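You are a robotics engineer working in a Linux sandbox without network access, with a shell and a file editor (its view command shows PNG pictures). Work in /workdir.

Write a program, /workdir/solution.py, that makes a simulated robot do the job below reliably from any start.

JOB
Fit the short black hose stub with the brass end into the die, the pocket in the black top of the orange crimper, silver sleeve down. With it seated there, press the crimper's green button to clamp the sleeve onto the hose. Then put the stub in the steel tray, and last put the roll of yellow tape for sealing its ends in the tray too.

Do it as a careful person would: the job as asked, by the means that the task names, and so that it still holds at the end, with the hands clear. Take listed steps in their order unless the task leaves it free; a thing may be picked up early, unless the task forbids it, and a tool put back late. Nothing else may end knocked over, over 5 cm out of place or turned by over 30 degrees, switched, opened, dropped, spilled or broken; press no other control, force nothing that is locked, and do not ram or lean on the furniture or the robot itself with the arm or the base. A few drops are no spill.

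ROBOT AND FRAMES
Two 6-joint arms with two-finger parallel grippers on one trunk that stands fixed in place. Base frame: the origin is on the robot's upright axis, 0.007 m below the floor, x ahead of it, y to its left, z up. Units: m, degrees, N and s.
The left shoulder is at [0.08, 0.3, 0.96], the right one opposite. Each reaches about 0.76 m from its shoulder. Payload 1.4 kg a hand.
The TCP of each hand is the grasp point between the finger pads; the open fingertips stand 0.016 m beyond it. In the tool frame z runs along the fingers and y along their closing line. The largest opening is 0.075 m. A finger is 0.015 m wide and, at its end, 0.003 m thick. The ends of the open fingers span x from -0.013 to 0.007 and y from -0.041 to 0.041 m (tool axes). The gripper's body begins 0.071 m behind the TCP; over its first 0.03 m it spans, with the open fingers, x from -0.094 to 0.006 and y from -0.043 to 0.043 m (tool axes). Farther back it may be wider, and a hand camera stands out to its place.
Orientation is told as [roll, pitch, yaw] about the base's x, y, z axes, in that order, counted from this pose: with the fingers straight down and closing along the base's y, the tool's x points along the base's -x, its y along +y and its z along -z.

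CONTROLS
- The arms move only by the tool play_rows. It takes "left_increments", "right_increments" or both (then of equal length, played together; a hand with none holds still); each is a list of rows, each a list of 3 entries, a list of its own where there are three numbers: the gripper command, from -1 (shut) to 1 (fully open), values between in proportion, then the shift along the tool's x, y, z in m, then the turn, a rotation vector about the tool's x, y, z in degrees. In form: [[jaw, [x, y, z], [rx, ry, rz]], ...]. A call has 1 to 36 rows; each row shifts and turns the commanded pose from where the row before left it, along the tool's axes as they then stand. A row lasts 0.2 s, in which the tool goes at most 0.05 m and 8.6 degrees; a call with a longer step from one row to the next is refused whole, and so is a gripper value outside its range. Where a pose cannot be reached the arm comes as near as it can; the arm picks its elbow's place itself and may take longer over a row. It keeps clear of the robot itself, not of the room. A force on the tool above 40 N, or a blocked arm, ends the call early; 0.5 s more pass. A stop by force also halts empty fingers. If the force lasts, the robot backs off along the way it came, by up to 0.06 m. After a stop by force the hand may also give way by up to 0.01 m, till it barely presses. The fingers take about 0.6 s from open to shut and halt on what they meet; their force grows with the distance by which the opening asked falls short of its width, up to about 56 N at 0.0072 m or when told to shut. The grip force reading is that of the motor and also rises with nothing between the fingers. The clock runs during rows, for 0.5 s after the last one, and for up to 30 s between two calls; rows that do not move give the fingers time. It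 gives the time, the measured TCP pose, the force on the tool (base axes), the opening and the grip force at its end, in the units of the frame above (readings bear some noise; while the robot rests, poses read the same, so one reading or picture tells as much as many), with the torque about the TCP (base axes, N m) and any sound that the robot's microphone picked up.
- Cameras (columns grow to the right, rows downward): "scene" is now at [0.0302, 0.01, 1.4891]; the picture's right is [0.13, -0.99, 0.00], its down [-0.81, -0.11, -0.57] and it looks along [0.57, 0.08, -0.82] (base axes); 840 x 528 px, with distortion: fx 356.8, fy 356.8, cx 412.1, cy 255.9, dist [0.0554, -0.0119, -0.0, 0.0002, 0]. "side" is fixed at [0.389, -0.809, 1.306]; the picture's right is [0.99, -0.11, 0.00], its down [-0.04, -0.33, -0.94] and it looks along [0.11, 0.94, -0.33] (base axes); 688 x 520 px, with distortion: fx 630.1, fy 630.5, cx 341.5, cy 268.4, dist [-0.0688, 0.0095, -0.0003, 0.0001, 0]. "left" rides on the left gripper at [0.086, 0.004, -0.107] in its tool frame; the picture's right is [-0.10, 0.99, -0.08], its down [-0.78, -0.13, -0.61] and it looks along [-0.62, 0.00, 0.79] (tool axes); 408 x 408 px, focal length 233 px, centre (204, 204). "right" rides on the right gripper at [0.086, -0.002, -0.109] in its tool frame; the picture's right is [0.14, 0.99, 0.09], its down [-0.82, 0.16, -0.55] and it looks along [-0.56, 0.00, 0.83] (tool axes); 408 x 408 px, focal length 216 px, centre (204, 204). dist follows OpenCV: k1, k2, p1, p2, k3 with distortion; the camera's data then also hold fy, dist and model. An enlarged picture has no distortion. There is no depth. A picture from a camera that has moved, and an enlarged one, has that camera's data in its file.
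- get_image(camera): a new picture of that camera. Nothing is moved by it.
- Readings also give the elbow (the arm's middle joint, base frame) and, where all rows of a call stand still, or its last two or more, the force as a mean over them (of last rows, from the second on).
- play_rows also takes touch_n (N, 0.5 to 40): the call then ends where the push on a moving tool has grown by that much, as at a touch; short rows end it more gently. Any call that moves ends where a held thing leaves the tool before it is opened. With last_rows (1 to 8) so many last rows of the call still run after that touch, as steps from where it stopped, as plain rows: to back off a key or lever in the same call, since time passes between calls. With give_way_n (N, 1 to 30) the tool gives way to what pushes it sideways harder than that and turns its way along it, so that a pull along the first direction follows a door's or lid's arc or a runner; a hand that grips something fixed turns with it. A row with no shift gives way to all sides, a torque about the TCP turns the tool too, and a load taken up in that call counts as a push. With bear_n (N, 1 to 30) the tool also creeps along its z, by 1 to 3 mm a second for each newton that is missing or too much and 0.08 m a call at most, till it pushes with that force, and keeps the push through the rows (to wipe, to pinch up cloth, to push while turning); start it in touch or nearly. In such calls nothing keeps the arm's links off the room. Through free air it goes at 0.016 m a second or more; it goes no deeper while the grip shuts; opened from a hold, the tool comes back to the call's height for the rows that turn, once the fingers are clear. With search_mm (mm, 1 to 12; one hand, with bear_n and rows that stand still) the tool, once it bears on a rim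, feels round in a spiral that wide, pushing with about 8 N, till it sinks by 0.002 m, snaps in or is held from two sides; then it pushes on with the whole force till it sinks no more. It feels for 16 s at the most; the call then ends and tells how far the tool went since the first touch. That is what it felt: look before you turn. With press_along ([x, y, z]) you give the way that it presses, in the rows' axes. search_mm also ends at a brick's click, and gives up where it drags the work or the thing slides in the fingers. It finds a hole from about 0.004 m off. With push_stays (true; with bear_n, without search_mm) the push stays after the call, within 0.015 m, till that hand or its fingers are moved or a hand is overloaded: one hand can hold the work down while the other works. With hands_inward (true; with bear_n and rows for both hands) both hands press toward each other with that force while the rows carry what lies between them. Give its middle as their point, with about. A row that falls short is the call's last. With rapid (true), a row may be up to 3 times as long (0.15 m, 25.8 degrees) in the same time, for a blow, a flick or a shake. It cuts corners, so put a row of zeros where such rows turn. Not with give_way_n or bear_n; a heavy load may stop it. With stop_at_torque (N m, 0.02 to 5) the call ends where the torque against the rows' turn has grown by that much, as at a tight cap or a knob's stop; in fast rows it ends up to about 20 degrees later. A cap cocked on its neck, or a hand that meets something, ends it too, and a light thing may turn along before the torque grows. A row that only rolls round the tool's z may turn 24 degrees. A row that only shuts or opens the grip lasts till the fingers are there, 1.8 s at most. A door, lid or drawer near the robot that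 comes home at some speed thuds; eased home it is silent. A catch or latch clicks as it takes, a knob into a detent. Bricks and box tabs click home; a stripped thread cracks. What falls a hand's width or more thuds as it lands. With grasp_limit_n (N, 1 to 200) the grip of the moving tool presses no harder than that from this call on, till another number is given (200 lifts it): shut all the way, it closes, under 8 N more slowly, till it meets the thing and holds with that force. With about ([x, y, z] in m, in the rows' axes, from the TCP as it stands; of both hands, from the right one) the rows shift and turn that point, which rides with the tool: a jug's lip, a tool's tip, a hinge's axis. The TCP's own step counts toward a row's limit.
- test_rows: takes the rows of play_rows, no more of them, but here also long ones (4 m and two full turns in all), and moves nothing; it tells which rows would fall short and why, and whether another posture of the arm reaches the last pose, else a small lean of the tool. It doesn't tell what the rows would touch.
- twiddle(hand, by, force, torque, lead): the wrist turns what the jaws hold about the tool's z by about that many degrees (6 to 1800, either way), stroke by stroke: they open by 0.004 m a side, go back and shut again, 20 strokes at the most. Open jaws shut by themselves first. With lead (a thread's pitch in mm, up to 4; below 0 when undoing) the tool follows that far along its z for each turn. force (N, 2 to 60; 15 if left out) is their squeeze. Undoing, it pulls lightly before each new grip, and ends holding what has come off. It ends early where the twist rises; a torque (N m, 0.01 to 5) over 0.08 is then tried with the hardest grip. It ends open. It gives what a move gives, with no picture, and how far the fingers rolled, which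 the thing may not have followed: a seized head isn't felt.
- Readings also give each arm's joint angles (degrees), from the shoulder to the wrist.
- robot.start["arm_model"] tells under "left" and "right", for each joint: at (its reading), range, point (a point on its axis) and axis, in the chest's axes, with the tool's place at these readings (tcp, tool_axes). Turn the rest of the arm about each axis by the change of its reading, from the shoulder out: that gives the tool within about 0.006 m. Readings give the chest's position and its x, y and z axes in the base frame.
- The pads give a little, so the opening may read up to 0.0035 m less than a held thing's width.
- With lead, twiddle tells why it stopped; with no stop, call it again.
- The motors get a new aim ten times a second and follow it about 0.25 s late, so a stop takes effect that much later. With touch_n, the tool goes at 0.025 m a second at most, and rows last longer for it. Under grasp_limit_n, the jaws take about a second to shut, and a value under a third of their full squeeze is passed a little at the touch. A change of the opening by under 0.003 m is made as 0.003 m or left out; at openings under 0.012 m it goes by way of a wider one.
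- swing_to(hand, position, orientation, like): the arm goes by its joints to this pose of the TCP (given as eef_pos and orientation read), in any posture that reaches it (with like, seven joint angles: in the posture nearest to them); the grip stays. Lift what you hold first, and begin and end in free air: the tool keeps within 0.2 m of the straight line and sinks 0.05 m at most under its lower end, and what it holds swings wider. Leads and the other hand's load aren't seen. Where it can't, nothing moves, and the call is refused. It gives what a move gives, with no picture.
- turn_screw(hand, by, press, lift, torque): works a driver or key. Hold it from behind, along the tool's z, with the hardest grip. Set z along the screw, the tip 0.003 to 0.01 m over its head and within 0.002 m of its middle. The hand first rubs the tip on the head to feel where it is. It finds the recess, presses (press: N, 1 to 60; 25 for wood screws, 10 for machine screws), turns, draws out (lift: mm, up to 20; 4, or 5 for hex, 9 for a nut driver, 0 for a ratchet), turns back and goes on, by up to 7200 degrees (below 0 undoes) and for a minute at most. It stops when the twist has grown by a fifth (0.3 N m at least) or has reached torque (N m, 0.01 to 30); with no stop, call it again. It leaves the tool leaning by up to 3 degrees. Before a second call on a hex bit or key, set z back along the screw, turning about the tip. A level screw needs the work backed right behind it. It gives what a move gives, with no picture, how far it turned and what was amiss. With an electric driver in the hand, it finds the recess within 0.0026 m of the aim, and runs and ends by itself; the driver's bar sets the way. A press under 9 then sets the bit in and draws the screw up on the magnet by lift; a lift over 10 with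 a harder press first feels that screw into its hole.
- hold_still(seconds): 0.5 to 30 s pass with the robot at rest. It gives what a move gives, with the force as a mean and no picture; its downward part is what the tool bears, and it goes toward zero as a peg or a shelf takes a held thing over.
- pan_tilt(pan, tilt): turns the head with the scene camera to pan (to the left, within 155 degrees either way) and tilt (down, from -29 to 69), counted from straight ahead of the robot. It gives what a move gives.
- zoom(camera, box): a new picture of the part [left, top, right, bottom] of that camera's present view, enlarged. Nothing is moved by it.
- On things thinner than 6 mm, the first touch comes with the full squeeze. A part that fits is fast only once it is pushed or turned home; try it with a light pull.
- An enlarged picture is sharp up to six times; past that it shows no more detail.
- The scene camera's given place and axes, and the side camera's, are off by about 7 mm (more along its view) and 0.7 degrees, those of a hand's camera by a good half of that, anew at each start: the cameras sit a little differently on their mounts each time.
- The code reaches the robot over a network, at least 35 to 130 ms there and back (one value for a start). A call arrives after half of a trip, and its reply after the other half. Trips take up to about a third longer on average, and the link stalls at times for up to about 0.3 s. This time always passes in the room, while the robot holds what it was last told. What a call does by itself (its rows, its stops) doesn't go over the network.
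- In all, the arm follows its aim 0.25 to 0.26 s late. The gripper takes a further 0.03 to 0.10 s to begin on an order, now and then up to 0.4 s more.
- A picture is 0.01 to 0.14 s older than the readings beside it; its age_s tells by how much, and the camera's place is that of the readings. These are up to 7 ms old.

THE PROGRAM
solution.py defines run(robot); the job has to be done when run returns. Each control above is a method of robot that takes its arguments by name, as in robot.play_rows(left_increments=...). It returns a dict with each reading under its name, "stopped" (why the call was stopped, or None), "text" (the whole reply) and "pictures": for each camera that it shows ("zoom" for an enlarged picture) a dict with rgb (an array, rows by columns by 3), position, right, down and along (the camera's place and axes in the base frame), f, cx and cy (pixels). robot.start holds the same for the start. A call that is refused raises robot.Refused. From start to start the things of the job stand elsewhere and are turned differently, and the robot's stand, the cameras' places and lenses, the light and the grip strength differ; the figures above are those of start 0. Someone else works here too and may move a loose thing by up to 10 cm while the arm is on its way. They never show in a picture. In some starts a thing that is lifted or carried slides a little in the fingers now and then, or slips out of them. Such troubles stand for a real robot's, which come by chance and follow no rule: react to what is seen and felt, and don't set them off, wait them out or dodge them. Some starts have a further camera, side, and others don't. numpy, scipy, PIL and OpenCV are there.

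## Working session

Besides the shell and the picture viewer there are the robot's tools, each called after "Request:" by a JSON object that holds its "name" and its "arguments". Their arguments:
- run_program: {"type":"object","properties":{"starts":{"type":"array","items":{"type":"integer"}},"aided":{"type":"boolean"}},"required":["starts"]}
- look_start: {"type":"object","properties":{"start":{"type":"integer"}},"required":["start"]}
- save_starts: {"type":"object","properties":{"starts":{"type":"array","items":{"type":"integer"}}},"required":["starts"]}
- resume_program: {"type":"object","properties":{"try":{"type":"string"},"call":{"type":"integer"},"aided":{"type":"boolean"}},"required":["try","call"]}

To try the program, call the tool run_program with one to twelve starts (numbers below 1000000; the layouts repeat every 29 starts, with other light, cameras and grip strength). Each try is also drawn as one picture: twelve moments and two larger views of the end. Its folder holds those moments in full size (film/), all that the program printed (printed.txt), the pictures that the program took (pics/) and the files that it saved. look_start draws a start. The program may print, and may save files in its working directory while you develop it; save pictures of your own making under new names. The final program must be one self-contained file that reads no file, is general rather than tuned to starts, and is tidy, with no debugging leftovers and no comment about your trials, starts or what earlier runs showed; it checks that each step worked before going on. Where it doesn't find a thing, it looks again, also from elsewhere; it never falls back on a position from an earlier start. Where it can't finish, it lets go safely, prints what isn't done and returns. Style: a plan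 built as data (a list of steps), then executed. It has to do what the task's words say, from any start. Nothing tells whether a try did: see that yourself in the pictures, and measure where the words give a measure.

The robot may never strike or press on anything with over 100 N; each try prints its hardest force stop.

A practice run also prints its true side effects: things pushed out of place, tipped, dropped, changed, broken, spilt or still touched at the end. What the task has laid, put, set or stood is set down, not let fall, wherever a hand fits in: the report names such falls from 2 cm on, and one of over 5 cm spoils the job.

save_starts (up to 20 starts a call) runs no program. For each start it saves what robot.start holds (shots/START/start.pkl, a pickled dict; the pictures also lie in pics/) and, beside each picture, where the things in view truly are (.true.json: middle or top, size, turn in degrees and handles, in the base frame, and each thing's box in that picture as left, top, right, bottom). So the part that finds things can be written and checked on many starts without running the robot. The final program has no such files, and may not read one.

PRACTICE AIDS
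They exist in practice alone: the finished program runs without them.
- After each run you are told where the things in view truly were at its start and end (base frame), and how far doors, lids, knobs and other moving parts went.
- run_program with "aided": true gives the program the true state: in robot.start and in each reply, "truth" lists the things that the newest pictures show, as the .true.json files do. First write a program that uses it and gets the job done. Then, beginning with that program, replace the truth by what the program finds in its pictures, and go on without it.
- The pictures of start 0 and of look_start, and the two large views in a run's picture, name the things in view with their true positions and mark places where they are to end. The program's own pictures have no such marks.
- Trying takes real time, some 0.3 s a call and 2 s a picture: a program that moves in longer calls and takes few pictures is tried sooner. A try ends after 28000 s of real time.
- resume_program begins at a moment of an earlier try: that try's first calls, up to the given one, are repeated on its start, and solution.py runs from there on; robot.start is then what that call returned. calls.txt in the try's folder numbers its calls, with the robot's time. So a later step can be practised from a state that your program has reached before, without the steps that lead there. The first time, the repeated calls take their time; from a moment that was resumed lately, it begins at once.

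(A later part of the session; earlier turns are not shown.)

```bash
cd /workdir && wc -l src/*.py && cat src/h_job.py
```

```text
   98 src/a_head.py
  140 src/b_view.py
  160 src/c_crimper.py
  125 src/d_stub.py
  111 src/e_things.py
   45 src/ee_kinds.py
   65 src/f_arm.py
  230 src/g_robot.py
  107 src/gg_room.py
  744 src/h_job.py
 1825 total


# ----------------------------------------------------------------------- job

USUAL_BENCH_HEIGHT = 0.88
HEAD_AIMS = [(8, 48), (-15, 44), (30, 46), (8, 36)]
SIGHTING_POSES = {
    "right": [((-0.33, -0.10, 0.24), 35, 0), ((-0.25, -0.14, 0.24), 65, 0), ((-0.30, -0.20, 0.26), 50, 20)],
    "left": [((-0.29, 0.25, 0.24), 35, -35), ((-0.20, 0.24, 0.25), 55, -50), ((-0.28, 0.30, 0.28), 45, -45)],
}
WATCHING_POSES = [((-0.20, 0.27, 0.25), 50, -55), ((-0.25, 0.27, 0.27), 45, -45)]
TRAY_MATCH, CRIMPER_MATCH = 0.48, 0.55


class Job:
    """The robot and what it knows of the bench."""

    def __init__(self, robot):
        self.link = Link(robot)
        self.head = Head(self.link)
        self.left, self.right = self.arms = Arm(self.link, "left"), Arm(self.link, "right")
        self.crimper = self.holder = self.tray = self.drill_press = None
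        self.lying = {STUB: None, TAPE: None}
        self.watch = None    # correction of the left camera's pose while it watches the die
        self.press = None    # pose of the hand that holds the button in

    @property
    def bench(self):
        return self.crimper.p[2]

    def other(self, arm):
        return self.right if arm is self.left else self.left

    def carrier(self):
        return next((arm for arm in self.arms if arm.holds()), None)

    def free_arms(self):
        return [arm for arm in self.arms if not arm.holds()]

    def crimper_corners(self):
        return self.crimper.out(np.vstack([part.corners for part in CRIMPER]))

    def beside_crimper(self, arm, point, pitch, yaw):
        """A pose given in the crimper's frame, drawn toward the arm till it is in reach."""
        pose = self.crimper @ Pose(point, tool_axes(pitch, yaw))
        for _ in range(40):
            if arm.spare_reach(pose) > 0.02:
                return pose
            pose = pose.shifted(0.01 * unit(flat(arm.base - pose.p)))
        raise Trouble(f"the {arm.hand} arm cannot come near the crimper")

    def room(self, without=None):
        boxes = [(self.crimper, part.corners.min(0), part.corners.max(0)) for part in CRIMPER[:4]]
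        boxes += [(self.holder, [-0.02, y - 0.02, 0], [0.02, y + 0.02, 0.036]) for y in (-0.064, 0, 0.064)]
        boxes += [(pose, kind.shape.min(0), kind.shape.max(0))
                  for kind, pose in self.lying.items() if kind is not without]
        x, y = TRAY_HALF
        for low, high in (((-x, -y), (x, 0.004 - y)), ((-x, y - 0.004), (x, y)),
                          ((-x, -y), (0.004 - x, y)), ((x - 0.004, -y), (x, y))):
            boxes.append((self.tray, [*low, 0], [*high, TRAY_RIM]))
        if self.drill_press is not None:
            boxes.append((self.crimper, *self.drill_press))
        return Room(self.bench, [box for box in boxes if box[0] is not None])

    def move(self, arm, goal):
        if arm is self.left:
            self.watch = None
        move(arm, self.room(), goal)

    def park(self, *arms):
        for arm in arms:
            if norm(arm.pose().p - parked(arm).p) > 0.04:
                self.move(arm, parked(arm))


def round_arm(arm, outward, reach, height, pitch):
    """A pose that points away from the arm's base, swung outward from straight ahead."""
    yaw = outward * arm.side
    return Pose(arm.base + rot("z", yaw) @ [reach, 0, height], tool_axes(pitch, yaw))


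def parked(arm):
    return round_arm(arm, 45, 0.28, 0.16, 45)


def stub_ends(stub):
    return along_stub(stub, np.array([0, STUB_LENGTH]))


# ------------------------------------------------------------ steps: set-up

def check_hand_cameras(job):
    for arm in job.arms:
        now = arm.pose()
        arm.travel(Pose([min(now.p[0], 0.3), now.p[1], max(now.p[2], 1.0)], now.R))
        best = 0.3
        for outward, pitch in ((0, 80), (-20, 95), (0, 60)):
            arm.travel(round_arm(arm, outward, 0.32, 0.2, pitch))
            tips = [[0.007, y, z] for y in (-0.045, 0.045) for z in (FINGERTIP, -0.03)]
            view = arm.look(arm.pose().out(tips), 0.08)
            view.pose = arm.given_mount
            mount, fit = fit_mount(view, arm.opening())
            if fit > best:
                arm.mount, best = mount, fit
            if best > 0.5:
                break
        arm.travel(parked(arm))


def find_crimper(job):
    for aim in HEAD_AIMS:
        job.crimper = guess_crimper(job.head.turn_to(*aim), USUAL_BENCH_HEIGHT)
        if job.crimper is None:
            continue
        view = job.head.look(job.crimper_corners(), 0.06)
        if align_to_crimper(view, job.crimper, 0.06, 5.0) > CRIMPER_MATCH:
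            seen = view.given @ view.pose.inverse() @ job.crimper
            level = Pose(seen.p, rot("z", bearing(seen.R[:, 0])))
            job.head.correction = view.given.inverse() @ level @ job.crimper.inverse() @ view.pose
            job.crimper = level
            return
    raise Trouble("the crimper is not to be seen")


def calibrate_arms(job):
    for arm in job.arms:
        for place in SIGHTING_POSES[arm.hand]:
            if len(arm.sightings) < 2:
                arm.travel(job.beside_crimper(arm, *place))
                view = arm.look(job.crimper_corners())
                if align_to_crimper(view, job.crimper, 0.02, 5.0) > CRIMPER_MATCH:
                    arm.learn(view, job.crimper.out(UP * DIE_FLOOR))
        arm.travel(parked(arm))
        if not arm.sightings:
            raise Trouble(f"the {arm.hand} hand's camera does not make out the crimper")


# ----------------------------------------------------- steps: finding things

def overviews(job):
    """Pictures of the bench with the arms out of the way: as the head stands, then with it turned."""
    job.park(*job.free_arms())
    home = job.head.aim
    yield job.head.look()
    for aim in HEAD_AIMS[1:]:
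        view = job.head.turn_to(*aim)
        job.head.turn_to(*home)
        yield view


def locate_tray(job):
    for view in overviews(job):
        job.drill_press = job.drill_press or find_drill_press(view, job.crimper)
        tray, score = find_tray(view, job.crimper.out([-0.15, 0.25, 0]), 0.45)
        if score > TRAY_MATCH:
            job.tray = tray
            return
    raise Trouble("the tray is not to be seen")


def locate_tape(job):
    job.lying[TAPE] = None
    for view in overviews(job):
        tape, score = find_tape(view, job.bench)
        if score > TAPE.match / 2:
            tape, (score,) = fit_tape([job.head.look(square(tape.p, 0.06))], tape, [0.004, 0.004, 0.0005], 1.0)
            if score > TAPE.match:
                job.lying[TAPE] = tape
                return
    raise Trouble("the roll of tape is not to be seen")


def look_from_aside(job, arm, points):
    """A hand camera's picture of these points, from well above the bench."""
    offset = np.mean(points, 0) - arm.base
    reach = np.clip(norm(flat(offset)) - 0.2, 0.25, 0.4)
    job.move(arm, round_arm(arm, bearing(offset) * arm.side, reach, job.bench + 0.25 - arm.base[2], 35))
    return arm.look(points, 0.3)


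def locate_stub(job):
    job.lying[STUB] = None
    for view in overviews(job):
        for likeness in stub_likenesses(view, job.crimper):
            close = job.head.look(stub_ends(likeness), 0.08)
            likeness, (score,) = fit_stub([close], likeness, 0.008, 6.0)
            arms = sorted(job.arms, key=lambda arm: norm(likeness.p - arm.base))
            for arm in arms if score > STUB.match else ():
                stub, scores = find_stub(close, look_from_aside(job, arm, stub_ends(likeness)), likeness, job.bench)
                job.park(arm)
                if min(scores) > STUB.match:
                    job.lying[STUB] = stub
                    return
    raise Trouble("the hose stub is not to be seen")


def survey_bench(job):
    locate_tray(job)
    locate_tape(job)
    locate_stub(job)
    if lean_of(job.lying[STUB]) < 15:
        job.holder = Pose([*job.lying[STUB].p[:2], job.bench], job.crimper.R)


# ------------------------------------------------- taking up and setting down

def shortfall(value, wanted, scale):
    return (max(wanted - value, 0) / scale) ** 2


def awkwardness(arm, pose):
    """A drawback for a wrist that is bent aside or rolled far, and for a stretched elbow."""
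    joints, reach = arm.solve(pose)
    return (joints[4] / 60) ** 2 + (joints[5] / 300) ** 2 + shortfall(reach, 0.028, 0.02)


def resting(pose, points, height):
    """The pose, raised or lowered till the lowest of its points is at that height."""
    return pose.shifted(UP * (height - pose.out(points)[:, 2].min()))


def check_hold(arm):
    if not arm.holds():
        raise Trouble(f"the {arm.kind.name} slipped out of the fingers")


def see_load(arm):
    """Measure how a load sits in the fingers, by the hand's own camera; gives how far it has slid."""
    check_hold(arm)
    kind, guess = arm.kind, arm.pose() @ arm.load
    view = arm.look(guess.out(kind.shape), 0.25)
    fits = [kind.fit([view], guess, shift, lean) for shift, lean in ((0.004, 3.0), (0.012, 12.0))]
    seen, (score,) = fits[int(fits[1][1][0] > fits[0][1][0] + 0.03)]
    if score < 0.8 * kind.match:
        return 0.0
    arm.load = arm.pose().inverse() @ seen
    return norm(seen.out(kind.shape) - guess.out(kind.shape)).max()


def take(job, arm, kind, grasp):
    """Grip a thing, correcting the planned grasp by the hand's camera on the way in, and lift it."""
    thing = job.lying[kind]
    back = way_back(job, grasp)
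    job.park(job.other(arm))
    arm.grip(kind.opening)
    job.move(arm, grasp.shifted(0.06 * back))
    job.lying[kind] = None
    for distance in kind.looks:
        arm.go(grasp.shifted(distance * back), 0.01, 0.002)
        seen, (score,) = kind.fit([arm.look(thing.out(kind.shape), 0.2)], thing, 0.006, 2.0)
        shift = seen.out(thing.into(grasp.p)) - grasp.p
        if score < kind.match or norm(shift) > 0.025:
            arm.slide(grasp.shifted(0.06 * back))
            raise Trouble(f"the {kind.name} is no longer where it was")
        grasp, thing = grasp.shifted(shift), thing.shifted(shift)
        arm.go(grasp.shifted(distance * back), 0.01, 0.002)
    arm.slide(grasp, 0.006)
    if abs(arm.grip(0, kind.force) - kind.width) > 0.008:
        let_go(job, arm, kind.opening)
        raise Trouble(f"the fingers missed the {kind.name}")
    arm.kind, arm.load = kind, arm.pose().inverse() @ thing
    arm.follow([tilted_into_reach(arm, grasp.shifted(UP * rise), arm.load) for rise in np.arange(0.01, 0.071, 0.01)])
    arm.settle(0.004, 2)
    see_load(arm)


def take_with_either_hand(job, kind, plan_grasp):
    """Take a thing with the hand that has the better grasp; gives that arm."""
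    grasps = {arm: plan_grasp(job, arm) for arm in job.arms}
    arm = min(job.arms, key=lambda arm: grasps[arm].cost)
    if grasps[arm].pose is None:
        job.lying[kind] = None
        raise Trouble(f"the {kind.name} is out of reach")
    take(job, arm, kind, grasps[arm].pose)
    return arm


def tilted_into_reach(arm, pose, load):
    """The pose, tilted back about its load's foot as far as the arm's reach asks."""
    foot = pose.out(load.p)
    for tilt in range(20):
        axes = turn(-tilt * rot("z", arm.facing(foot))[:, 1]) @ pose.R
        tilted = Pose(foot - axes @ load.p, axes)
        if arm.solve(tilted)[1] > 0.002:
            return tilted
    return pose


def way_back(job, pose):
    """The direction in which a hand leaves what it has held: backward, and near the bench also upward."""
    return unit(UP * (pose.p[2] < job.bench + 0.06) - pose.R[:, 2])


def let_go(job, arm, opening):
    """Hand the load's weight over, open the fingers and draw them back."""
    arm.sag = np.zeros(6)
    arm.slide(arm.pose())
    arm.grip(opening)
    arm.load = None
    arm.slide(arm.aimed().shifted(0.06 * way_back(job, arm.aimed())), 0.012)


def plan_place(job, arm, area, half, drawback):
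    """The pose in which a load rests on a level area with these half sides."""
    kind, points = arm.kind, arm.load.out(arm.kind.shape)
    hand = Pose(points.mean(0), kind.resting_axes(arm.load)).inverse()
    lowest = np.vstack([fingertips(arm.opening()), points])

    def option(x, y, heading, roll, incline):
        axes = rot("z", heading) @ rot("y", incline * 7) @ rot("x", roll * kind.roll)
        pose = resting(area @ Pose([x, y, 0], axes) @ hand, lowest, area.p[2])
        inset = (half - np.abs(area.into(pose.out(points))[:, :2])).min()
        return pose, (shortfall(inset, 0.022, 0.008) + 0.6 * (roll ** 2 + incline ** 2)
                      + awkwardness(arm, pose) + drawback(pose @ arm.load))

    bounds = [*((0.03 - side, side - 0.03) for side in half), (-200, 200), (-1, 1), (-1, 1)]
    return choose_pose(arm, job.room(), kind.release, option, bounds, -0.2).pose


def hover_over(job, arm, plan):
    """Carry a load over its place, planning that anew till neither the load nor the tray has moved."""
    job.park(job.other(arm))
    for _ in range(4):
        place = plan()
        if place is None:
            return None
        job.move(arm, tilted_into_reach(arm, place.shifted(UP * 0.07), arm.load))
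        arm.go(place.shifted(UP * 0.05), 0.01, 0.003)
        if see_load(arm) < 0.007 and follow_tray(job) < 0.008:
            return place
    raise Trouble(f"the tray or the {arm.kind.name} does not keep still")


def follow_tray(job):
    """Look for the tray near where it was; gives how far it has moved."""
    before, rim = job.tray, square(0, np.r_[TRAY_HALF, 0])
    tray, score = find_tray(job.head.look(square(before.p, 0.22)), before.p, 0.12)
    if score < 0.85 * TRAY_MATCH:
        raise Trouble("the tray is not to be made out")
    if tray.R[:, 0] @ before.R[:, 0] < 0:
        tray = tray @ Pose(np.zeros(3), rot("z", 180))
    moved = norm(tray.out(rim) - before.out(rim)).max()
    if moved >= 0.008:
        for kind, pose in job.lying.items():
            if pose is not None and in_tray(job, kind, pose):
                job.lying[kind] = tray @ before.inverse() @ pose
        job.tray = tray
    return moved


def set_down(job, arm, place):
    """Lower a hovering load till it is borne, and let go if it lies flat."""
    kind, guess = arm.kind, arm.pose() @ arm.load
    view = job.head.look(guess.out(kind.shape), 0.05)
    hide_hand(view, arm)
    seen, (score,) = kind.fit([view], guess, [0.006, 0.006, 0.003], 1.0)
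    if score > kind.match:
        place = place.shifted(flat((guess.out(kind.shape) - seen.out(kind.shape)).mean(0)))
    arm.go(place.shifted(UP * 0.04), 0.01, 0.002)
    for height in (0.012, -0.004, -0.009, -0.014, -0.02):
        if not arm.slide(place.shifted(UP * height), 0.005) or arm.pose().p[2] > place.p[2] + height + 0.006:
            break
    see_load(arm)
    laid = arm.pose() @ arm.load
    if laid.out(kind.shape)[:, 2].max() > job.bench + kind.resting_height:
        arm.slide(place.shifted(UP * 0.07), 0.012)
        raise Trouble(f"the {kind.name} came down on something")
    let_go(job, arm, kind.release)
    job.lying[kind] = laid


def lay_on_bench(job, arm, drawback=lambda pose: 0.0):
    """Set a load down on the free strip of the bench in front of the crimper."""
    strip = job.crimper @ Pose([-0.205, 0.1, 0], np.eye(3))
    place = hover_over(job, arm, lambda: plan_place(job, arm, strip, np.array([0.105, 0.34]), drawback))
    if place is None:
        raise Trouble("no free place on the bench is in reach")
    set_down(job, arm, place)


def in_tray(job, kind, pose):
    places = job.tray.into(pose.out(kind.shape))
    return np.all(np.abs(places[:, :2]) < TRAY_HALF + 0.005) and places[:, 2].mean() < TRAY_RIM


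def lay_in_tray(job, drawback):
    """Set the load down in the tray; False if the hand that has it does not reach."""
    arm = job.carrier()
    place = hover_over(job, arm, lambda: plan_place(job, arm, job.tray.shifted(UP * TRAY_FLOOR), TRAY_HALF, drawback))
    if place is not None:
        set_down(job, arm, place)
    return place is not None


# ------------------------------------------------------------ steps: the die

GRASP_LEVEL = 0.103
GRASP_PITCH = 80.0


def stub_grasp(around, pitch, level, beyond):
    """A hand's pose in the stub's frame; with a pitch below 0 its camera is at the brass end."""
    axes = tool_axes(pitch, around)
    return Pose(UP * level - beyond * axes[:, 2], axes)


def grasp_drawback(job, arm, pose, beyond):
    clearance = pose.out(fingertips(STUB.width))[:, 2].min() - job.lying[STUB].out(STUB.shape)[:, 2].min()
    return shortfall(clearance, 0.001, 0.0015) + (beyond / 0.008) ** 2 + awkwardness(arm, pose)


def plan_die_grasp(job, arm):
    """A grasp in which the stub can go straight on into the die."""
    def option(around, pitch, level, beyond):
        hand = stub_grasp(around, pitch, level, beyond)
        pose, seated = job.lying[STUB] @ hand, over_die(job, hand.inverse(), DIE_FLOOR)
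        return pose, (grasp_drawback(job, arm, pose, beyond) + ((pitch - GRASP_PITCH) / 12) ** 2
                      + ((level - GRASP_LEVEL) / 0.015) ** 2 + (lean_of(seated @ hand.inverse()) / 4) ** 2)

    bounds = [(-200, 200), (60, 98), (0.085, 0.11), (0, 0.009)]
    return choose_pose(arm, job.room(STUB), STUB.opening, option, bounds)


def plan_stub_grasp(job, arm):
    """Any good grasp on the hose."""
    def option(around, pitch, level, beyond):
        pitch += np.copysign(40, pitch)
        pose = job.lying[STUB] @ stub_grasp(around, pitch, level, beyond)
        return pose, grasp_drawback(job, arm, pose, beyond) + ((abs(pitch) - 90) / 25) ** 2 + ((level - 0.09) / 0.04) ** 2

    bounds = [(-200, 200), (-100, 100), (0.052, 0.112), (0, 0.011)]
    return choose_pose(arm, job.room(STUB), STUB.opening, option, bounds, -0.5)


def turn_stub_over(job, arm, taker):
    """Lay the stub on the bench so that the taker gets a good grasp of it."""
    def drawback(stub):
        above = stub.R.T @ UP
        pose = stub @ stub_grasp(bearing(-above), 90, GRASP_LEVEL, 0.006)
        return awkwardness(taker, pose) + shortfall(taker.spare_reach(pose), 0.03, 0.05)

    lay_on_bench(job, arm, lambda stub: np.sqrt(drawback(stub)))
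    locate_stub(job)


def over_die(job, load, height):
    """The pose that holds the stub upright over the die, the hand turned out of the head's view."""
    arm = job.right
    foot = job.crimper.out(UP * height)
    spare = 0.73 - norm(flat(foot - arm.base - arm.error[6:9]))
    foot = foot + np.clip(spare / 6, -0.002, 0) * job.crimper.R[:, 0]
    axes = tool_axes(GRASP_PITCH, arm.facing(foot) + np.clip(spare * 500, 0, 15))
    axes = turn_between(axes @ load.R[:, 2], UP) @ axes
    return tilted_into_reach(arm, Pose(foot - axes @ load.p, axes), load)


def suits_die(job, arm):
    """Whether a hand holds the stub so that it can seat it."""
    if arm is not job.right or arm.load.R[0, 2] > -0.6:
        return False
    pose = over_die(job, arm.load, DIE_FLOOR)
    return arm.spare_reach(pose) > -0.002 and job.room().leeway(hand_shapes(arm, STUB.opening)[:4], pose).min() > 0


def pick_up_stub(job):
    for _ in range(5):
        arm = job.carrier()
        if arm is not None and suits_die(job, arm):
            return
        if arm is not None:
            turn_stub_over(job, arm, job.right)
        if job.lying[STUB] is None:
            locate_stub(job)
        grasp = plan_die_grasp(job, job.right).pose
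        if grasp is None:
            take_with_either_hand(job, STUB, plan_stub_grasp)
        else:
            take(job, job.right, STUB, grasp)
    raise Trouble("no grasp suits the die")


def watch_die(job):
    """Set the left hand's camera up as a second view of the die."""
    for place in WATCHING_POSES:
        if job.watch is None:
            job.move(job.left, job.beside_crimper(job.left, *place))
            view = job.left.look(job.crimper_corners())
            if align_to_crimper(view, job.crimper, 0.006, 1.5) > CRIMPER_MATCH:
                job.watch = view.given.inverse() @ view.pose
    if job.watch is None:
        raise Trouble("the left hand's camera does not make out the crimper")


def watch_stub(job, guess):
    """The pose of the stub at the die, from the head's and the left hand's cameras."""
    aside = job.left.look(stub_ends(guess), 0.1)
    aside.pose = aside.given @ job.watch
    views = [job.head.look(stub_ends(guess), 0.06), aside]
    for view in views:
        hide_hand(view, job.right)
    for shift, lean in ((0.006, 3.0), (0.015, 8.0)):
        stub, scores = fit_stub(views, guess, shift, lean)
        if np.mean(scores) > STUB.match:
            return stub
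    raise Trouble("the stub is not to be made out at the die")


def is_seated(job, stub):
    foot = job.crimper.into(stub.p)
    return np.abs(foot[:2]).max() < 0.01 and abs(foot[2] - DIE_FLOOR) < 0.006


def seat_stub(job):
    arm = job.right

    def lower_to(height):
        aim = over_die(job, arm.load, height)
        foot = aim.out(arm.load.p)
        if height > DIE_RIM:
            arm.go(aim, 0.008)
        else:
            arm.slide(aim, 0.005)
        check_hold(arm)
        stub = watch_stub(job, arm.pose() @ arm.load)
        arm.load = arm.pose().inverse() @ stub
        return stub.p - foot

    try:
        watch_die(job)
        see_load(arm)
        job.move(arm, over_die(job, arm.load, DIE_RIM + 0.045))
        see_load(arm)
        for height, tolerance in ((DIE_RIM + 0.03, 0.008), (DIE_RIM + 0.008, 0.0022)):
            for _ in range(5):
                if norm(flat(lower_to(height))) < tolerance:
                    break
        if lower_to(DIE_RIM - 0.016)[2] > 0.011:
            raise Trouble("the sleeve caught on the die's edge")
        for depth in (0.006, 0.01):
            lower_to(DIE_FLOOR - depth)
            if is_seated(job, arm.pose() @ arm.load):
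                job.lying[STUB] = arm.pose() @ arm.load
                let_go(job, arm, STUB.opening)
                return
        raise Trouble("the stub did not go home in the die")
    finally:
        if arm.holds():
            rise = job.bench + DIE_RIM + 0.045 - arm.aimed().out(arm.load.p)[2]
            arm.slide(tilted_into_reach(arm, arm.aimed().shifted(UP * max(rise, 0)), arm.load), 0.01)


def check_seat(job):
    expected, job.lying[STUB] = job.lying[STUB], None
    stub = watch_stub(job, expected)
    job.lying[STUB] = stub
    if not is_seated(job, stub) or lean_of(stub) > 5:
        raise Trouble("the stub does not stand straight in the die")


# --------------------------------------------------------- steps: the button

SHUT_TIP = np.array([0.001, 0.0, FINGERTIP])
CLAMPING_TRAVEL = 0.009


def face_button(job):
    """Bring the shut fingertips in front of the button."""
    arm, inward = job.right, job.crimper.R[:, 0]
    face = job.crimper.out(BUTTON_FACE + [0.006, 0, 0.002])

    def option(pitch, yaw, roll):
        axes = job.crimper.R @ tool_axes(pitch, yaw) @ rot("z", roll)
        return Pose(face - axes @ SHUT_TIP, axes), ((90 - pitch) / 50) ** 2 + (yaw / 25) ** 2

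    job.press = choose_pose(arm, job.room(), 0.0, option, [(45, 80), (-20, 20), (-100, -50)]).pose
    if job.press is None:
        raise Trouble("the button is out of reach")
    arm.grip(0)
    job.move(arm, job.press.shifted(-0.05 * inward))
    arm.go(job.press.shifted(-0.02 * inward))


def press_button(job):
    """Hold the button in till the jaw has been seen to clamp the sleeve."""
    arm, inward = job.right, job.crimper.R[:, 0]
    die = square(job.crimper.out([0, -0.04, DIE_RIM]), 0.05)
    at_rest = job.head.look(die)

    def clamps(seconds):
        job.link.call("hold_still", seconds=seconds)
        return jaw_travel(at_rest, job.head.look(die), job.crimper) > CLAMPING_TRAVEL

    for depth in (0.002, 0.007, 0.013, 0.02, 0.028):
        free = arm.slide(job.press.shifted(depth * inward), 0.004)
        clamped = clamps(1.0) and clamps(3.0)
        if clamped or not free:
            break
    arm.slide(job.press.shifted(-0.05 * inward), 0.012)
    if not clamped:
        raise Trouble("the jaw did not close on the sleeve")


# ----------------------------------------------------------- steps: the tray

TAPE_SPOTS = np.array([[x, y, 0] for x in (-0.068, 0.068) for y in (-0.028, 0.028)])


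def take_stub(job):
    if job.carrier() is None:
        if job.lying[STUB] is None:
            locate_stub(job)
        take_with_either_hand(job, STUB, plan_stub_grasp)


def lay_stub_in_tray(job):
    def crowding(stub):
        spots = job.tray.out(TAPE_SPOTS)
        levels = np.clip(stub.into(spots)[:, 2], 0, STUB_LENGTH)
        return shortfall(norm(flat(spots - along_stub(stub, levels))).max(), 0.075, 0.02)

    if not lay_in_tray(job, crowding):
        arm = job.carrier()
        turn_stub_over(job, arm, job.other(arm))
        raise Trouble("the other hand has to take it on")


def see_stub_in_tray(job):
    """The stub's pose if the head's camera shows it flat on the tray's floor, else None."""
    view = job.head.look(square(job.tray.p, 0.16))
    for likeness in stub_likenesses(view, job.crimper):
        foot, top = view.at_height(view.pixels(stub_ends(likeness)), job.bench + TRAY_FLOOR + STUB_RADIUS)
        if abs(norm(top - foot) - STUB_LENGTH) < 0.008:
            stub, (score,) = fit_stub([view], axis_pose(foot, top - foot), [0.004, 0.004, 0.001], 1.0)
            if score > STUB.match and in_tray(job, STUB, stub):
                return stub
    return None


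def check_stub_in_tray(job):
    locate_tray(job)
    job.lying[STUB] = see_stub_in_tray(job)
    if job.lying[STUB] is None:
        locate_stub(job)
        if not in_tray(job, STUB, job.lying[STUB]):
            raise Trouble("the stub is not in the tray")


def plan_tape_grasp(job, arm):
    """A grasp across the roll, with a tilt that will do over the tray as well."""
    room = job.room(TAPE)

    def option(heading, tilt, x, y, heading_in_tray):
        axes = tool_axes(tilt, 0)
        hand = resting(Pose(axes @ [0.002, 0, -0.006], axes), fingertips(FULL_OPENING), 0.0025)
        spot = Pose(job.tray.out([x, y, TRAY_FLOOR]), rot("z", heading_in_tray))
        grasp = job.lying[TAPE] @ Pose(np.zeros(3), rot("z", heading)) @ hand
        crowding = shortfall(room.gaps(spot.out(TAPE.shape)).min(), 0.014, 0.007)
        return grasp, spot @ hand, crowding + (tilt / 80) ** 2 + awkwardness(arm, grasp) + awkwardness(arm, spot @ hand)

    bounds = [(-140, 140), (0, 50), (-0.07, 0.07), (-0.03, 0.03), (-140, 140)]
    return choose_pose(arm, room, FULL_OPENING, option, bounds, -0.2)


def pick_up_tape(job):
    if job.carrier() is None:
        locate_tray(job)
        locate_tape(job)
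        take_with_either_hand(job, TAPE, plan_tape_grasp)


def lay_tape_in_tray(job):
    if not lay_in_tray(job, lambda tape: 0.0):
        lay_on_bench(job, job.carrier())
        raise Trouble("it has to be gripped anew")


def check_tape_in_tray(job):
    locate_tray(job)
    locate_tape(job)
    if not in_tray(job, TAPE, job.lying[TAPE]):
        raise Trouble("the roll is not in the tray")


def clear_hands(job):
    """Set down whatever is still held and bring both hands to the sides."""
    arm = job.carrier()
    if arm is not None:
        lay_on_bench(job, arm)
    job.park(*job.arms)


# ---------------------------------------------------------------------- plan

Step = collections.namedtuple("Step", "name action tries resume")

PLAN = [
    Step("check the hands' cameras", check_hand_cameras, 2, check_hand_cameras),
    Step("find the crimper", find_crimper, 2, find_crimper),
    Step("calibrate the arms", calibrate_arms, 2, calibrate_arms),
    Step("find the tray, the tape and the stub", survey_bench, 2, survey_bench),
    Step("pick up the stub", pick_up_stub, 6, pick_up_stub),
    Step("seat the stub in the die", seat_stub, 6, pick_up_stub),
    Step("bring the hand to the button", face_button, 4, face_button),
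    Step("see that the stub is seated", check_seat, 4, pick_up_stub),
    Step("press the green button", press_button, 3, face_button),
    Step("see that the stub stayed seated", check_seat, 3, pick_up_stub),
    Step("take the clamped stub", take_stub, 6, take_stub),
    Step("lay the stub in the tray", lay_stub_in_tray, 6, take_stub),
    Step("see that the stub is in the tray", check_stub_in_tray, 4, take_stub),
    Step("pick up the tape", pick_up_tape, 7, pick_up_tape),
    Step("lay the tape in the tray", lay_tape_in_tray, 6, pick_up_tape),
    Step("see that the tape is in the tray", check_tape_in_tray, 4, pick_up_tape),
    Step("clear the hands", clear_hands, 3, clear_hands),
]


def execute(job, plan):
    """Do the steps in turn, going back where one fails; gives those that are left undone."""
    actions = [step.action for step in plan]
    failures = collections.Counter()
    index = 0
    while index < len(plan):
        step = plan[index]
        try:
            step.action(job)
        except Trouble as trouble:
            print(f"Could not {step.name}: {trouble}.")
            failures[step] += 1
            if failures[step] >= step.tries:
                break
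            index = actions.index(step.resume)
        else:
            print(f"Done: {step.name}.")
            index += 1
    return plan[index:]


def run(robot):
    job = Job(robot)
    undone = execute(job, PLAN)
    if undone:
        print("Not done: " + "; ".join(step.name for step in undone) + ".")
        if job.crimper is not None:
            execute(job, PLAN[-1:])
```

```bash
cd /workdir && cat src/a_head.py src/b_view.py src/ee_kinds.py src/e_things.py
```

```text
"""Crimp the hose stub, then lay it and the roll of tape in the steel tray.

The bolted-down crimper is the common reference: every camera that sees it is
placed against it, which takes out the errors of the camera mounts and of the
arms' readings. Lengths are in metres, angles in degrees.
"""
import collections
import itertools

import cv2
import numpy as np
from scipy import ndimage
from scipy.optimize import differential_evolution, least_squares
from scipy.spatial import ConvexHull
from scipy.spatial.transform import Rotation


class Trouble(Exception):
    """A step did not work."""


# ------------------------------------------------------------------ geometry

UP = np.array([0.0, 0.0, 1.0])
FINGERS_DOWN = np.diag([-1.0, 1.0, -1.0])


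def norm(v):
    return np.linalg.norm(v, axis=-1)


def unit(v):
    v = np.asarray(v, float)
    return v / np.maximum(norm(v), 1e-12)[..., None]


def flat(v):
    return np.asarray(v) * [1.0, 1.0, 0.0]


def bearing(v):
    return np.degrees(np.arctan2(v[1], v[0]))


def rot(axis, degrees):
    c, s = np.cos(np.radians(degrees)), np.sin(np.radians(degrees))
    if axis == "x":
        return np.array([[1, 0, 0], [0, c, -s], [0, s, c]])
    if axis == "y":
        return np.array([[c, 0, s], [0, 1, 0], [-s, 0, c]])
    return np.array([[c, -s, 0], [s, c, 0], [0, 0, 1]])


def turn(vector):
    return cv2.Rodrigues(np.radians(np.asarray(vector, float)))[0]


def turn_vector(matrix):
    return Rotation.from_matrix(matrix).as_rotvec(degrees=True)


def tool_axes(pitch, yaw):
    """Fingers raised by pitch from straight down toward yaw, closing level."""
    return rot("z", yaw) @ rot("y", -pitch) @ FINGERS_DOWN


class Pose:
    """A frame: origin p and axes R (as columns)."""

    def __init__(self, p, R):
        self.p, self.R = np.array(p, float), np.array(R, float)

    def out(self, local):
        return np.asarray(local) @ self.R.T + self.p

    def into(self, points):
        return (np.asarray(points) - self.p) @ self.R

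    def shifted(self, by):
        return Pose(self.p + by, self.R)

    def inverse(self):
        return Pose(-self.p @ self.R, self.R.T)

    def __matmul__(self, other):
        return Pose(self.out(other.p), self.R @ other.R)


def turn_between(a, b):
    """The least turn that takes one direction to another."""
    return turn(unit(np.cross(a, b)) * np.degrees(np.arccos(np.clip(a @ b, -1, 1))))


def axis_pose(origin, axis):
    """A frame of a round thing, with z along its axis."""
    axis = unit(axis)
    side = unit(np.cross(axis, np.eye(3)[np.argmin(np.abs(axis))]))
    return Pose(origin, np.column_stack([side, np.cross(axis, side), axis]))


# ------------------------------------------------------------------ pictures

TONE_FLOOR = 40.0


class View:
    """An undistorted picture with the pose of its camera."""

    def __init__(self, picture):
        self.f = float(picture["f"])
        self.centre = np.array([picture["cx"], picture["cy"]], float) - 0.5
        rgb = np.ascontiguousarray(picture["rgb"], np.uint8)
        if "dist" in picture:
            ideal = np.array([[self.f, 0, self.centre[0]], [0, self.f, self.centre[1]], [0, 0, 1]])
            lens = ideal.copy()
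            lens[1, 1] = picture.get("fy", self.f)
            rgb = cv2.undistort(rgb, lens, np.array(picture["dist"], float), None, ideal)
        self.rgb = rgb.astype(np.float32)
        self.size = np.array(rgb.shape[1::-1])
        u, _, vt = np.linalg.svd(np.column_stack([picture[k] for k in ("right", "down", "along")]))
        self.given = Pose(picture["position"], u @ vt)
        self.pose = self.given
        self.softened = {}
        self.hidden = None

    def hide(self, points):
        """Leave out the part of the picture that a body with these corners covers."""
        if self.hidden is None:
            self.hidden = np.zeros(self.rgb.shape[:2], np.float32)
        cv2.fillConvexPoly(self.hidden, cv2.convexHull(np.int32(self.pixels(points))), 1.0)

    def depth(self, points):
        return self.pose.into(points)[..., 2]

    def pixels(self, points, pose=None):
        q = (pose or self.pose).into(points)
        return self.centre + self.f * q[..., :2] / np.maximum(q[..., 2:], 1e-3)

    def rays(self, pixels):
        xy = (np.asarray(pixels, float) - self.centre) / self.f
        return unit(np.concatenate([xy, np.ones_like(xy[..., :1])], -1)) @ self.pose.R.T

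    def at_height(self, pixels, z):
        rays = self.rays(pixels)
        return self.pose.p + rays * (z - self.pose.p[2]) / np.minimum(rays[..., 2:], -1e-3)

    def inside(self, pixels, margin=2):
        return np.all((pixels >= margin) & (pixels <= self.size - 1 - margin), -1)

    def tones(self, pixels, softness):
        """Logarithmic colours at pixels, blurred by about softness pixels."""
        level = int(np.clip(round(2 * np.log2(softness)), -1, 6))
        if level not in self.softened:
            self.softened[level] = np.log(blur(self.rgb, 2 ** (level / 2)) + TONE_FLOOR)
        return sample(self.softened[level], pixels)

    def contrast(self, points, outward, width):
        """Strength (0 to 1) of the edge at points, and whether it is lighter outward."""
        scale = self.f / max(np.median(self.depth(points.reshape(-1, 3)[::17])), 0.03)
        pixels = self.pixels(points)
        reach = max(width * scale, 1.2)
        step = unit(self.pixels(points + 1e-4 * outward) - pixels) * reach
        change = self.tones(pixels + step, reach / 2.5) - self.tones(pixels - step, reach / 2.5)
        size = np.maximum(norm(change) - 0.03, 0)
        strength, lighter = size / (size + 0.3) * self.inside(pixels), change.sum(-1) > 0
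        if self.hidden is None:
            return strength, lighter
        hidden = sample(self.hidden, pixels) > 0.5
        return np.where(hidden, 0.4, strength), lighter | hidden

    def colours(self, points):
        return np.exp(self.tones(self.pixels(points), 1.0)) - TONE_FLOOR

    def grid(self, step):
        return np.stack(np.meshgrid(*(np.arange(0.0, n, step) for n in self.size)), -1)


def sample(image, pixels):
    """Bilinear values of a picture at pixels (..., 2)."""
    points = np.asarray(pixels, np.float32).reshape(-1, 2)
    padded = np.pad(points, ((0, -len(points) % 1024), (0, 0))).reshape(-1, 1024, 2)
    values = cv2.remap(image, padded, None, cv2.INTER_LINEAR, borderMode=cv2.BORDER_REPLICATE)
    values = values.reshape((-1,) + image.shape[2:])[:len(points)]
    return values.reshape(np.shape(pixels)[:-1] + image.shape[2:])


def blur(image, sigma):
    return cv2.GaussianBlur(image, (0, 0), sigma)


def peaks(response):
    """Sub-sample place (from the middle) and height of each row's maximum."""
    rows = np.arange(len(response))
    best = np.clip(response.argmax(1), 1, response.shape[1] - 2)
    a, b, c = (response[rows, best + k] for k in (-1, 0, 1))
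    fine = np.clip(0.5 * (a - c) / np.minimum(a - 2 * b + c, -1e-9), -1, 1)
    return best + fine - (response.shape[1] - 1) / 2, b


def falling_edges(image, pixels, normals, reach):
    """Offset and strength of the steepest fall of a picture along each normal."""
    steps = np.arange(-reach - 1, reach + 2.0)
    profile = sample(image, pixels[:, None] + normals[:, None] * steps[:, None])
    return peaks((profile[:, :-2] - profile[:, 2:]) * (1 - 0.3 * (steps[1:-1] / reach) ** 2))


def robust_fit(misses, start, spread, scale):
    """Parameters that make the misses small, outliers aside, under a prior round zero."""
    x, spread = np.array(start, float), np.asarray(spread, float)
    for _ in range(6):
        miss = misses(x)
        slope = np.column_stack([misses(x + d) - miss for d in np.diag(spread * 1e-3)]) / 1e-3
        weight = 1 / (scale ** 2 + miss ** 2) * min(1.0, 40 / len(miss))
        normal = slope.T @ (slope * weight[:, None]) + np.eye(len(x))
        x = x - spread * np.linalg.solve(normal, slope.T @ (weight * miss) + x / spread)
    return x


def search(score, spread, coarse, fine, count=2000, pull=0.004):
    """Parameters near zero with the best score(candidates, edge width), and that score."""
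    dice = np.random.default_rng(1)
    tries = dice.normal(size=(count, len(spread))) * dice.uniform(0.3, 1.6, (count, 1))
    for width in np.r_[np.geomspace(coarse, fine, 10), [fine] * 5]:
        value = score(tries * spread, width)
        order = np.argsort(pull * (tries ** 2).sum(1) - value)[:24]
        best = tries[order]
        a, b, c = best[dice.integers(len(best), size=(3, 300))]
        jitter = dice.normal(size=a.shape) * dice.uniform(0, 0.4, (len(a), 1)) * width / coarse
        tries = np.vstack([best, a + dice.uniform(0, 1, (len(a), 1)) * (b - c) + jitter])
    return best[0] * spread, value[order[0]]


def blobs(mask, least):
    """Pixel lists of a mask's connected parts, the largest first."""
    count, labels, stats, _ = cv2.connectedComponentsWithStats(mask.astype(np.uint8))
    order = sorted(range(1, count), key=lambda i: -stats[i, cv2.CC_STAT_AREA])
    return [np.argwhere(labels == i)[:, ::-1].astype(float)
            for i in order[:30] if stats[i, cv2.CC_STAT_AREA] >= least]


# ------------------------------------------------------ things that are carried

def tube(radius, length, around, along):
    return np.array([rot("z", angle) @ [radius, 0, level]
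                     for angle in np.arange(around) * 360 / around for level in np.linspace(0, length, along)])


class Stub:
    """The hose stub, as the hands deal with it."""

    name = "stub"
    shape = tube(STUB_RADIUS, STUB_LENGTH, 8, 13)
    fit, match = staticmethod(fit_stub), 0.42
    opening, width, release, force = 0.046, 0.019, 0.034, 200
    looks = (0.045, 0.008)    # distances from the grasp at which the hand's camera corrects it
    roll = 45                 # how far it may be rolled aside as it is set down
    resting_height = 0.052    # its top stays under this height where it lies flat

    @staticmethod
    def resting_axes(load):
        """Axes in the tool frame that are level (x, y) and upright (z) where the held thing lies flat."""
        along = load.R[:, 2]
        across = unit(np.cross(along, UP))
        return np.column_stack([along, across, np.cross(along, across)])


class Tape:
    """The roll of tape, in the same terms."""

    name = "roll"
    shape = tube(TAPE_RADIUS, TAPE_HEIGHT, 20, 2)
    fit, match = staticmethod(fit_tape), 0.4
    opening, width, release, force = 0.075, 0.065, 0.075, 25
    looks = (0.05, 0.028)
    roll = 10
    resting_height = 0.038

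    @staticmethod
    def resting_axes(load):
        return load.R


STUB, TAPE = Stub(), Tape()


# ------------------------------------------------------------- tray and tape
# Their frames: origin in the middle of the underside, z up.

TRAY_HALF = np.array([0.120, 0.080])
TRAY_RIM = 0.035
TRAY_FLOOR = 0.003
TAPE_RADIUS, TAPE_BORE, TAPE_HEIGHT = 0.033, 0.019, 0.019


def square(middle, half):
    return middle + half * np.array([[-1, -1, 0], [1, -1, 0], [1, 1, 0], [-1, 1, 0]])


def find_tray(view, middle, span):
    """The tray's pose within span of a point on the bench, by its straight edges, and its score."""
    cell = 0.002
    half = int((span + norm(TRAY_HALF)) / cell)
    tone = np.log(blur(view.rgb, 0.7).mean(-1) + TONE_FLOOR)
    best, best_score = None, 0.0
    for yaw in range(0, 90, 2):
        frame = Pose(middle, rot("z", yaw))
        edges = np.zeros((2, 2 * half + 1, 2 * half + 1), np.float32)
        for height, weight, slack in ((TRAY_RIM, 0.65, 3), (TRAY_FLOOR, 0.35, 5)):
            corners = view.pixels(frame.out(square(UP * height, half * cell)))
            cells = square(np.full(3, half), half)[:, 1::-1]
            warp = cv2.getPerspectiveTransform(np.float32(corners), np.float32(cells))
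            plan = cv2.warpPerspective(tone, warp, edges.shape[1:], borderMode=cv2.BORDER_REPLICATE)
            for axis in (0, 1):
                slope = np.abs(ndimage.uniform_filter1d(np.gradient(plan, axis=axis), 15, 1 - axis))
                slope = np.maximum(slope - 0.006, 0)
                edges[axis] += weight * ndimage.uniform_filter1d(slope / (slope + 0.03), slack, axis)
        for quarter, size in ((0, TRAY_HALF), (90, TRAY_HALF[::-1])):
            reach = ((size - 0.001) / cell).astype(int)
            score = 1.0
            for axis in (0, 1):
                side = ndimage.uniform_filter1d(edges[axis], 2 * reach[1 - axis] - 9, 1 - axis) + 0.05
                score = score * np.roll(side, reach[axis], axis) * np.roll(side, -reach[axis], axis)
            border = half - int(span / cell)
            score = score[border:-border, border:-border]
            if score.max() > best_score:
                place = (np.array(np.unravel_index(score.argmax(), score.shape)) + border - half) * cell
                best, best_score = frame @ Pose([*place, 0], rot("z", quarter)), score.max()
    return best, best_score ** 0.25 - 0.05


def yellowness(rgb):
    r, g, b = np.moveaxis(rgb, -1, 0)
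    return (np.clip((np.minimum(r, g) - b - 20) / 60, 0, 1)
            * np.clip((g / (r + 1) - 0.55) / 0.1, 0, 1) * np.clip((1.25 - g / (r + 1)) / 0.1, 0, 1))


def tape_score(view, bases, axes, width):
    """How well rolls with these bases and axes match a picture, from 0 to 1."""
    eye = view.pose.p - bases
    near = unit(eye - axes * (eye * axes).sum(1)[:, None])[:, None]
    bases, axes = bases[:, None], axes[:, None]
    angles = np.radians(np.arange(7.5, 360, 15))[:, None]
    outward = near * np.cos(angles) + np.cross(axes, near) * np.sin(angles)
    reach = max(width * view.f / max(np.median(view.depth(bases)), 0.03), 1.2)

    def border(points, leaving):
        pixels = view.pixels(points)
        step = unit(view.pixels(points + 1e-4 * leaving) - pixels) * reach
        inner, outer = (np.exp(view.tones(pixels + way * step, reach / 2.5)) - TONE_FLOOR for way in (-1, 1))
        chroma = [rgb[..., 1] - rgb[..., 2] for rgb in (inner, outer)]
        fall = np.clip(1 - chroma[1] / np.maximum(chroma[0], 1), 0, 1)
        return (yellowness(inner) * fall * view.inside(pixels)).mean(1)

    outline = bases + outward * TAPE_RADIUS + axes * TAPE_HEIGHT * (np.cos(angles) < 0)
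    return 0.6 * border(outline, outward) + 0.4 * border(bases + outward * TAPE_BORE + axes * TAPE_HEIGHT, -outward)


def fit_tape(views, guess, shift, lean):
    """The roll's pose near a guess (shift: along base x, y, z), and its score in each view."""
    def place(x):
        return guess.p + x[:, :3], unit(guess.R[:, 2] + np.radians(x[:, 3:]) @ guess.R[:, :2].T)

    def score(x, width):
        return sum(tape_score(view, *place(x), width) for view in views)

    best, _ = search(score, np.r_[shift * np.ones(3), lean, lean], 0.005, 0.0006, count=800)
    bases, axes = place(best[None])
    tape = Pose(bases[0], turn_between(guess.R[:, 2], axes[0]) @ guess.R)
    return tape, [tape_score(view, bases, axes, 0.002)[0] for view in views]


def find_tape(view, bench):
    """The best match of the roll among the yellow patches of a picture, and its score."""
    best, best_score = None, 0.0
    for blob in blobs(yellowness(blur(view.rgb, 0.8)) > 0.7, 30):
        middle = view.at_height(blob.mean(0), bench + 0.7 * TAPE_HEIGHT)
        area = len(blob) * (view.depth(middle) / view.f) ** 2
        if 0.0005 < area < 0.008 and norm(flat(middle)) < 1.1:
            guess = Pose([middle[0], middle[1], bench], np.eye(3))
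            tape, (score,) = fit_tape([view], guess, [0.01, 0.01, 0.0005], 1.0)
            if score > best_score:
                best, best_score = tape, score
    return best, best_score


def find_drill_press(view, crimper):
    """Lowest and highest corner (crimper's frame) of the space over the drill press's teal base, or None."""
    r, g, b = cv2.split(blur(view.rgb, 1.5))
    places = crimper.into(view.at_height(view.grid(1), crimper.p[2] + 0.02))
    teal = (g - r > 0.15 * g + 2) & (b - r > 0.05 * b) & (b < 1.4 * g) & (np.abs(places[..., 0]) < 0.28)
    for blob in blobs(teal, 0.002 * view.f ** 2)[:1]:
        low, high = np.percentile(sample(places.astype(np.float32), blob), [0.5, 99.5], 0)
        return np.r_[low[:2], 0.0], np.r_[high[:2], 0.15]
    return None
```

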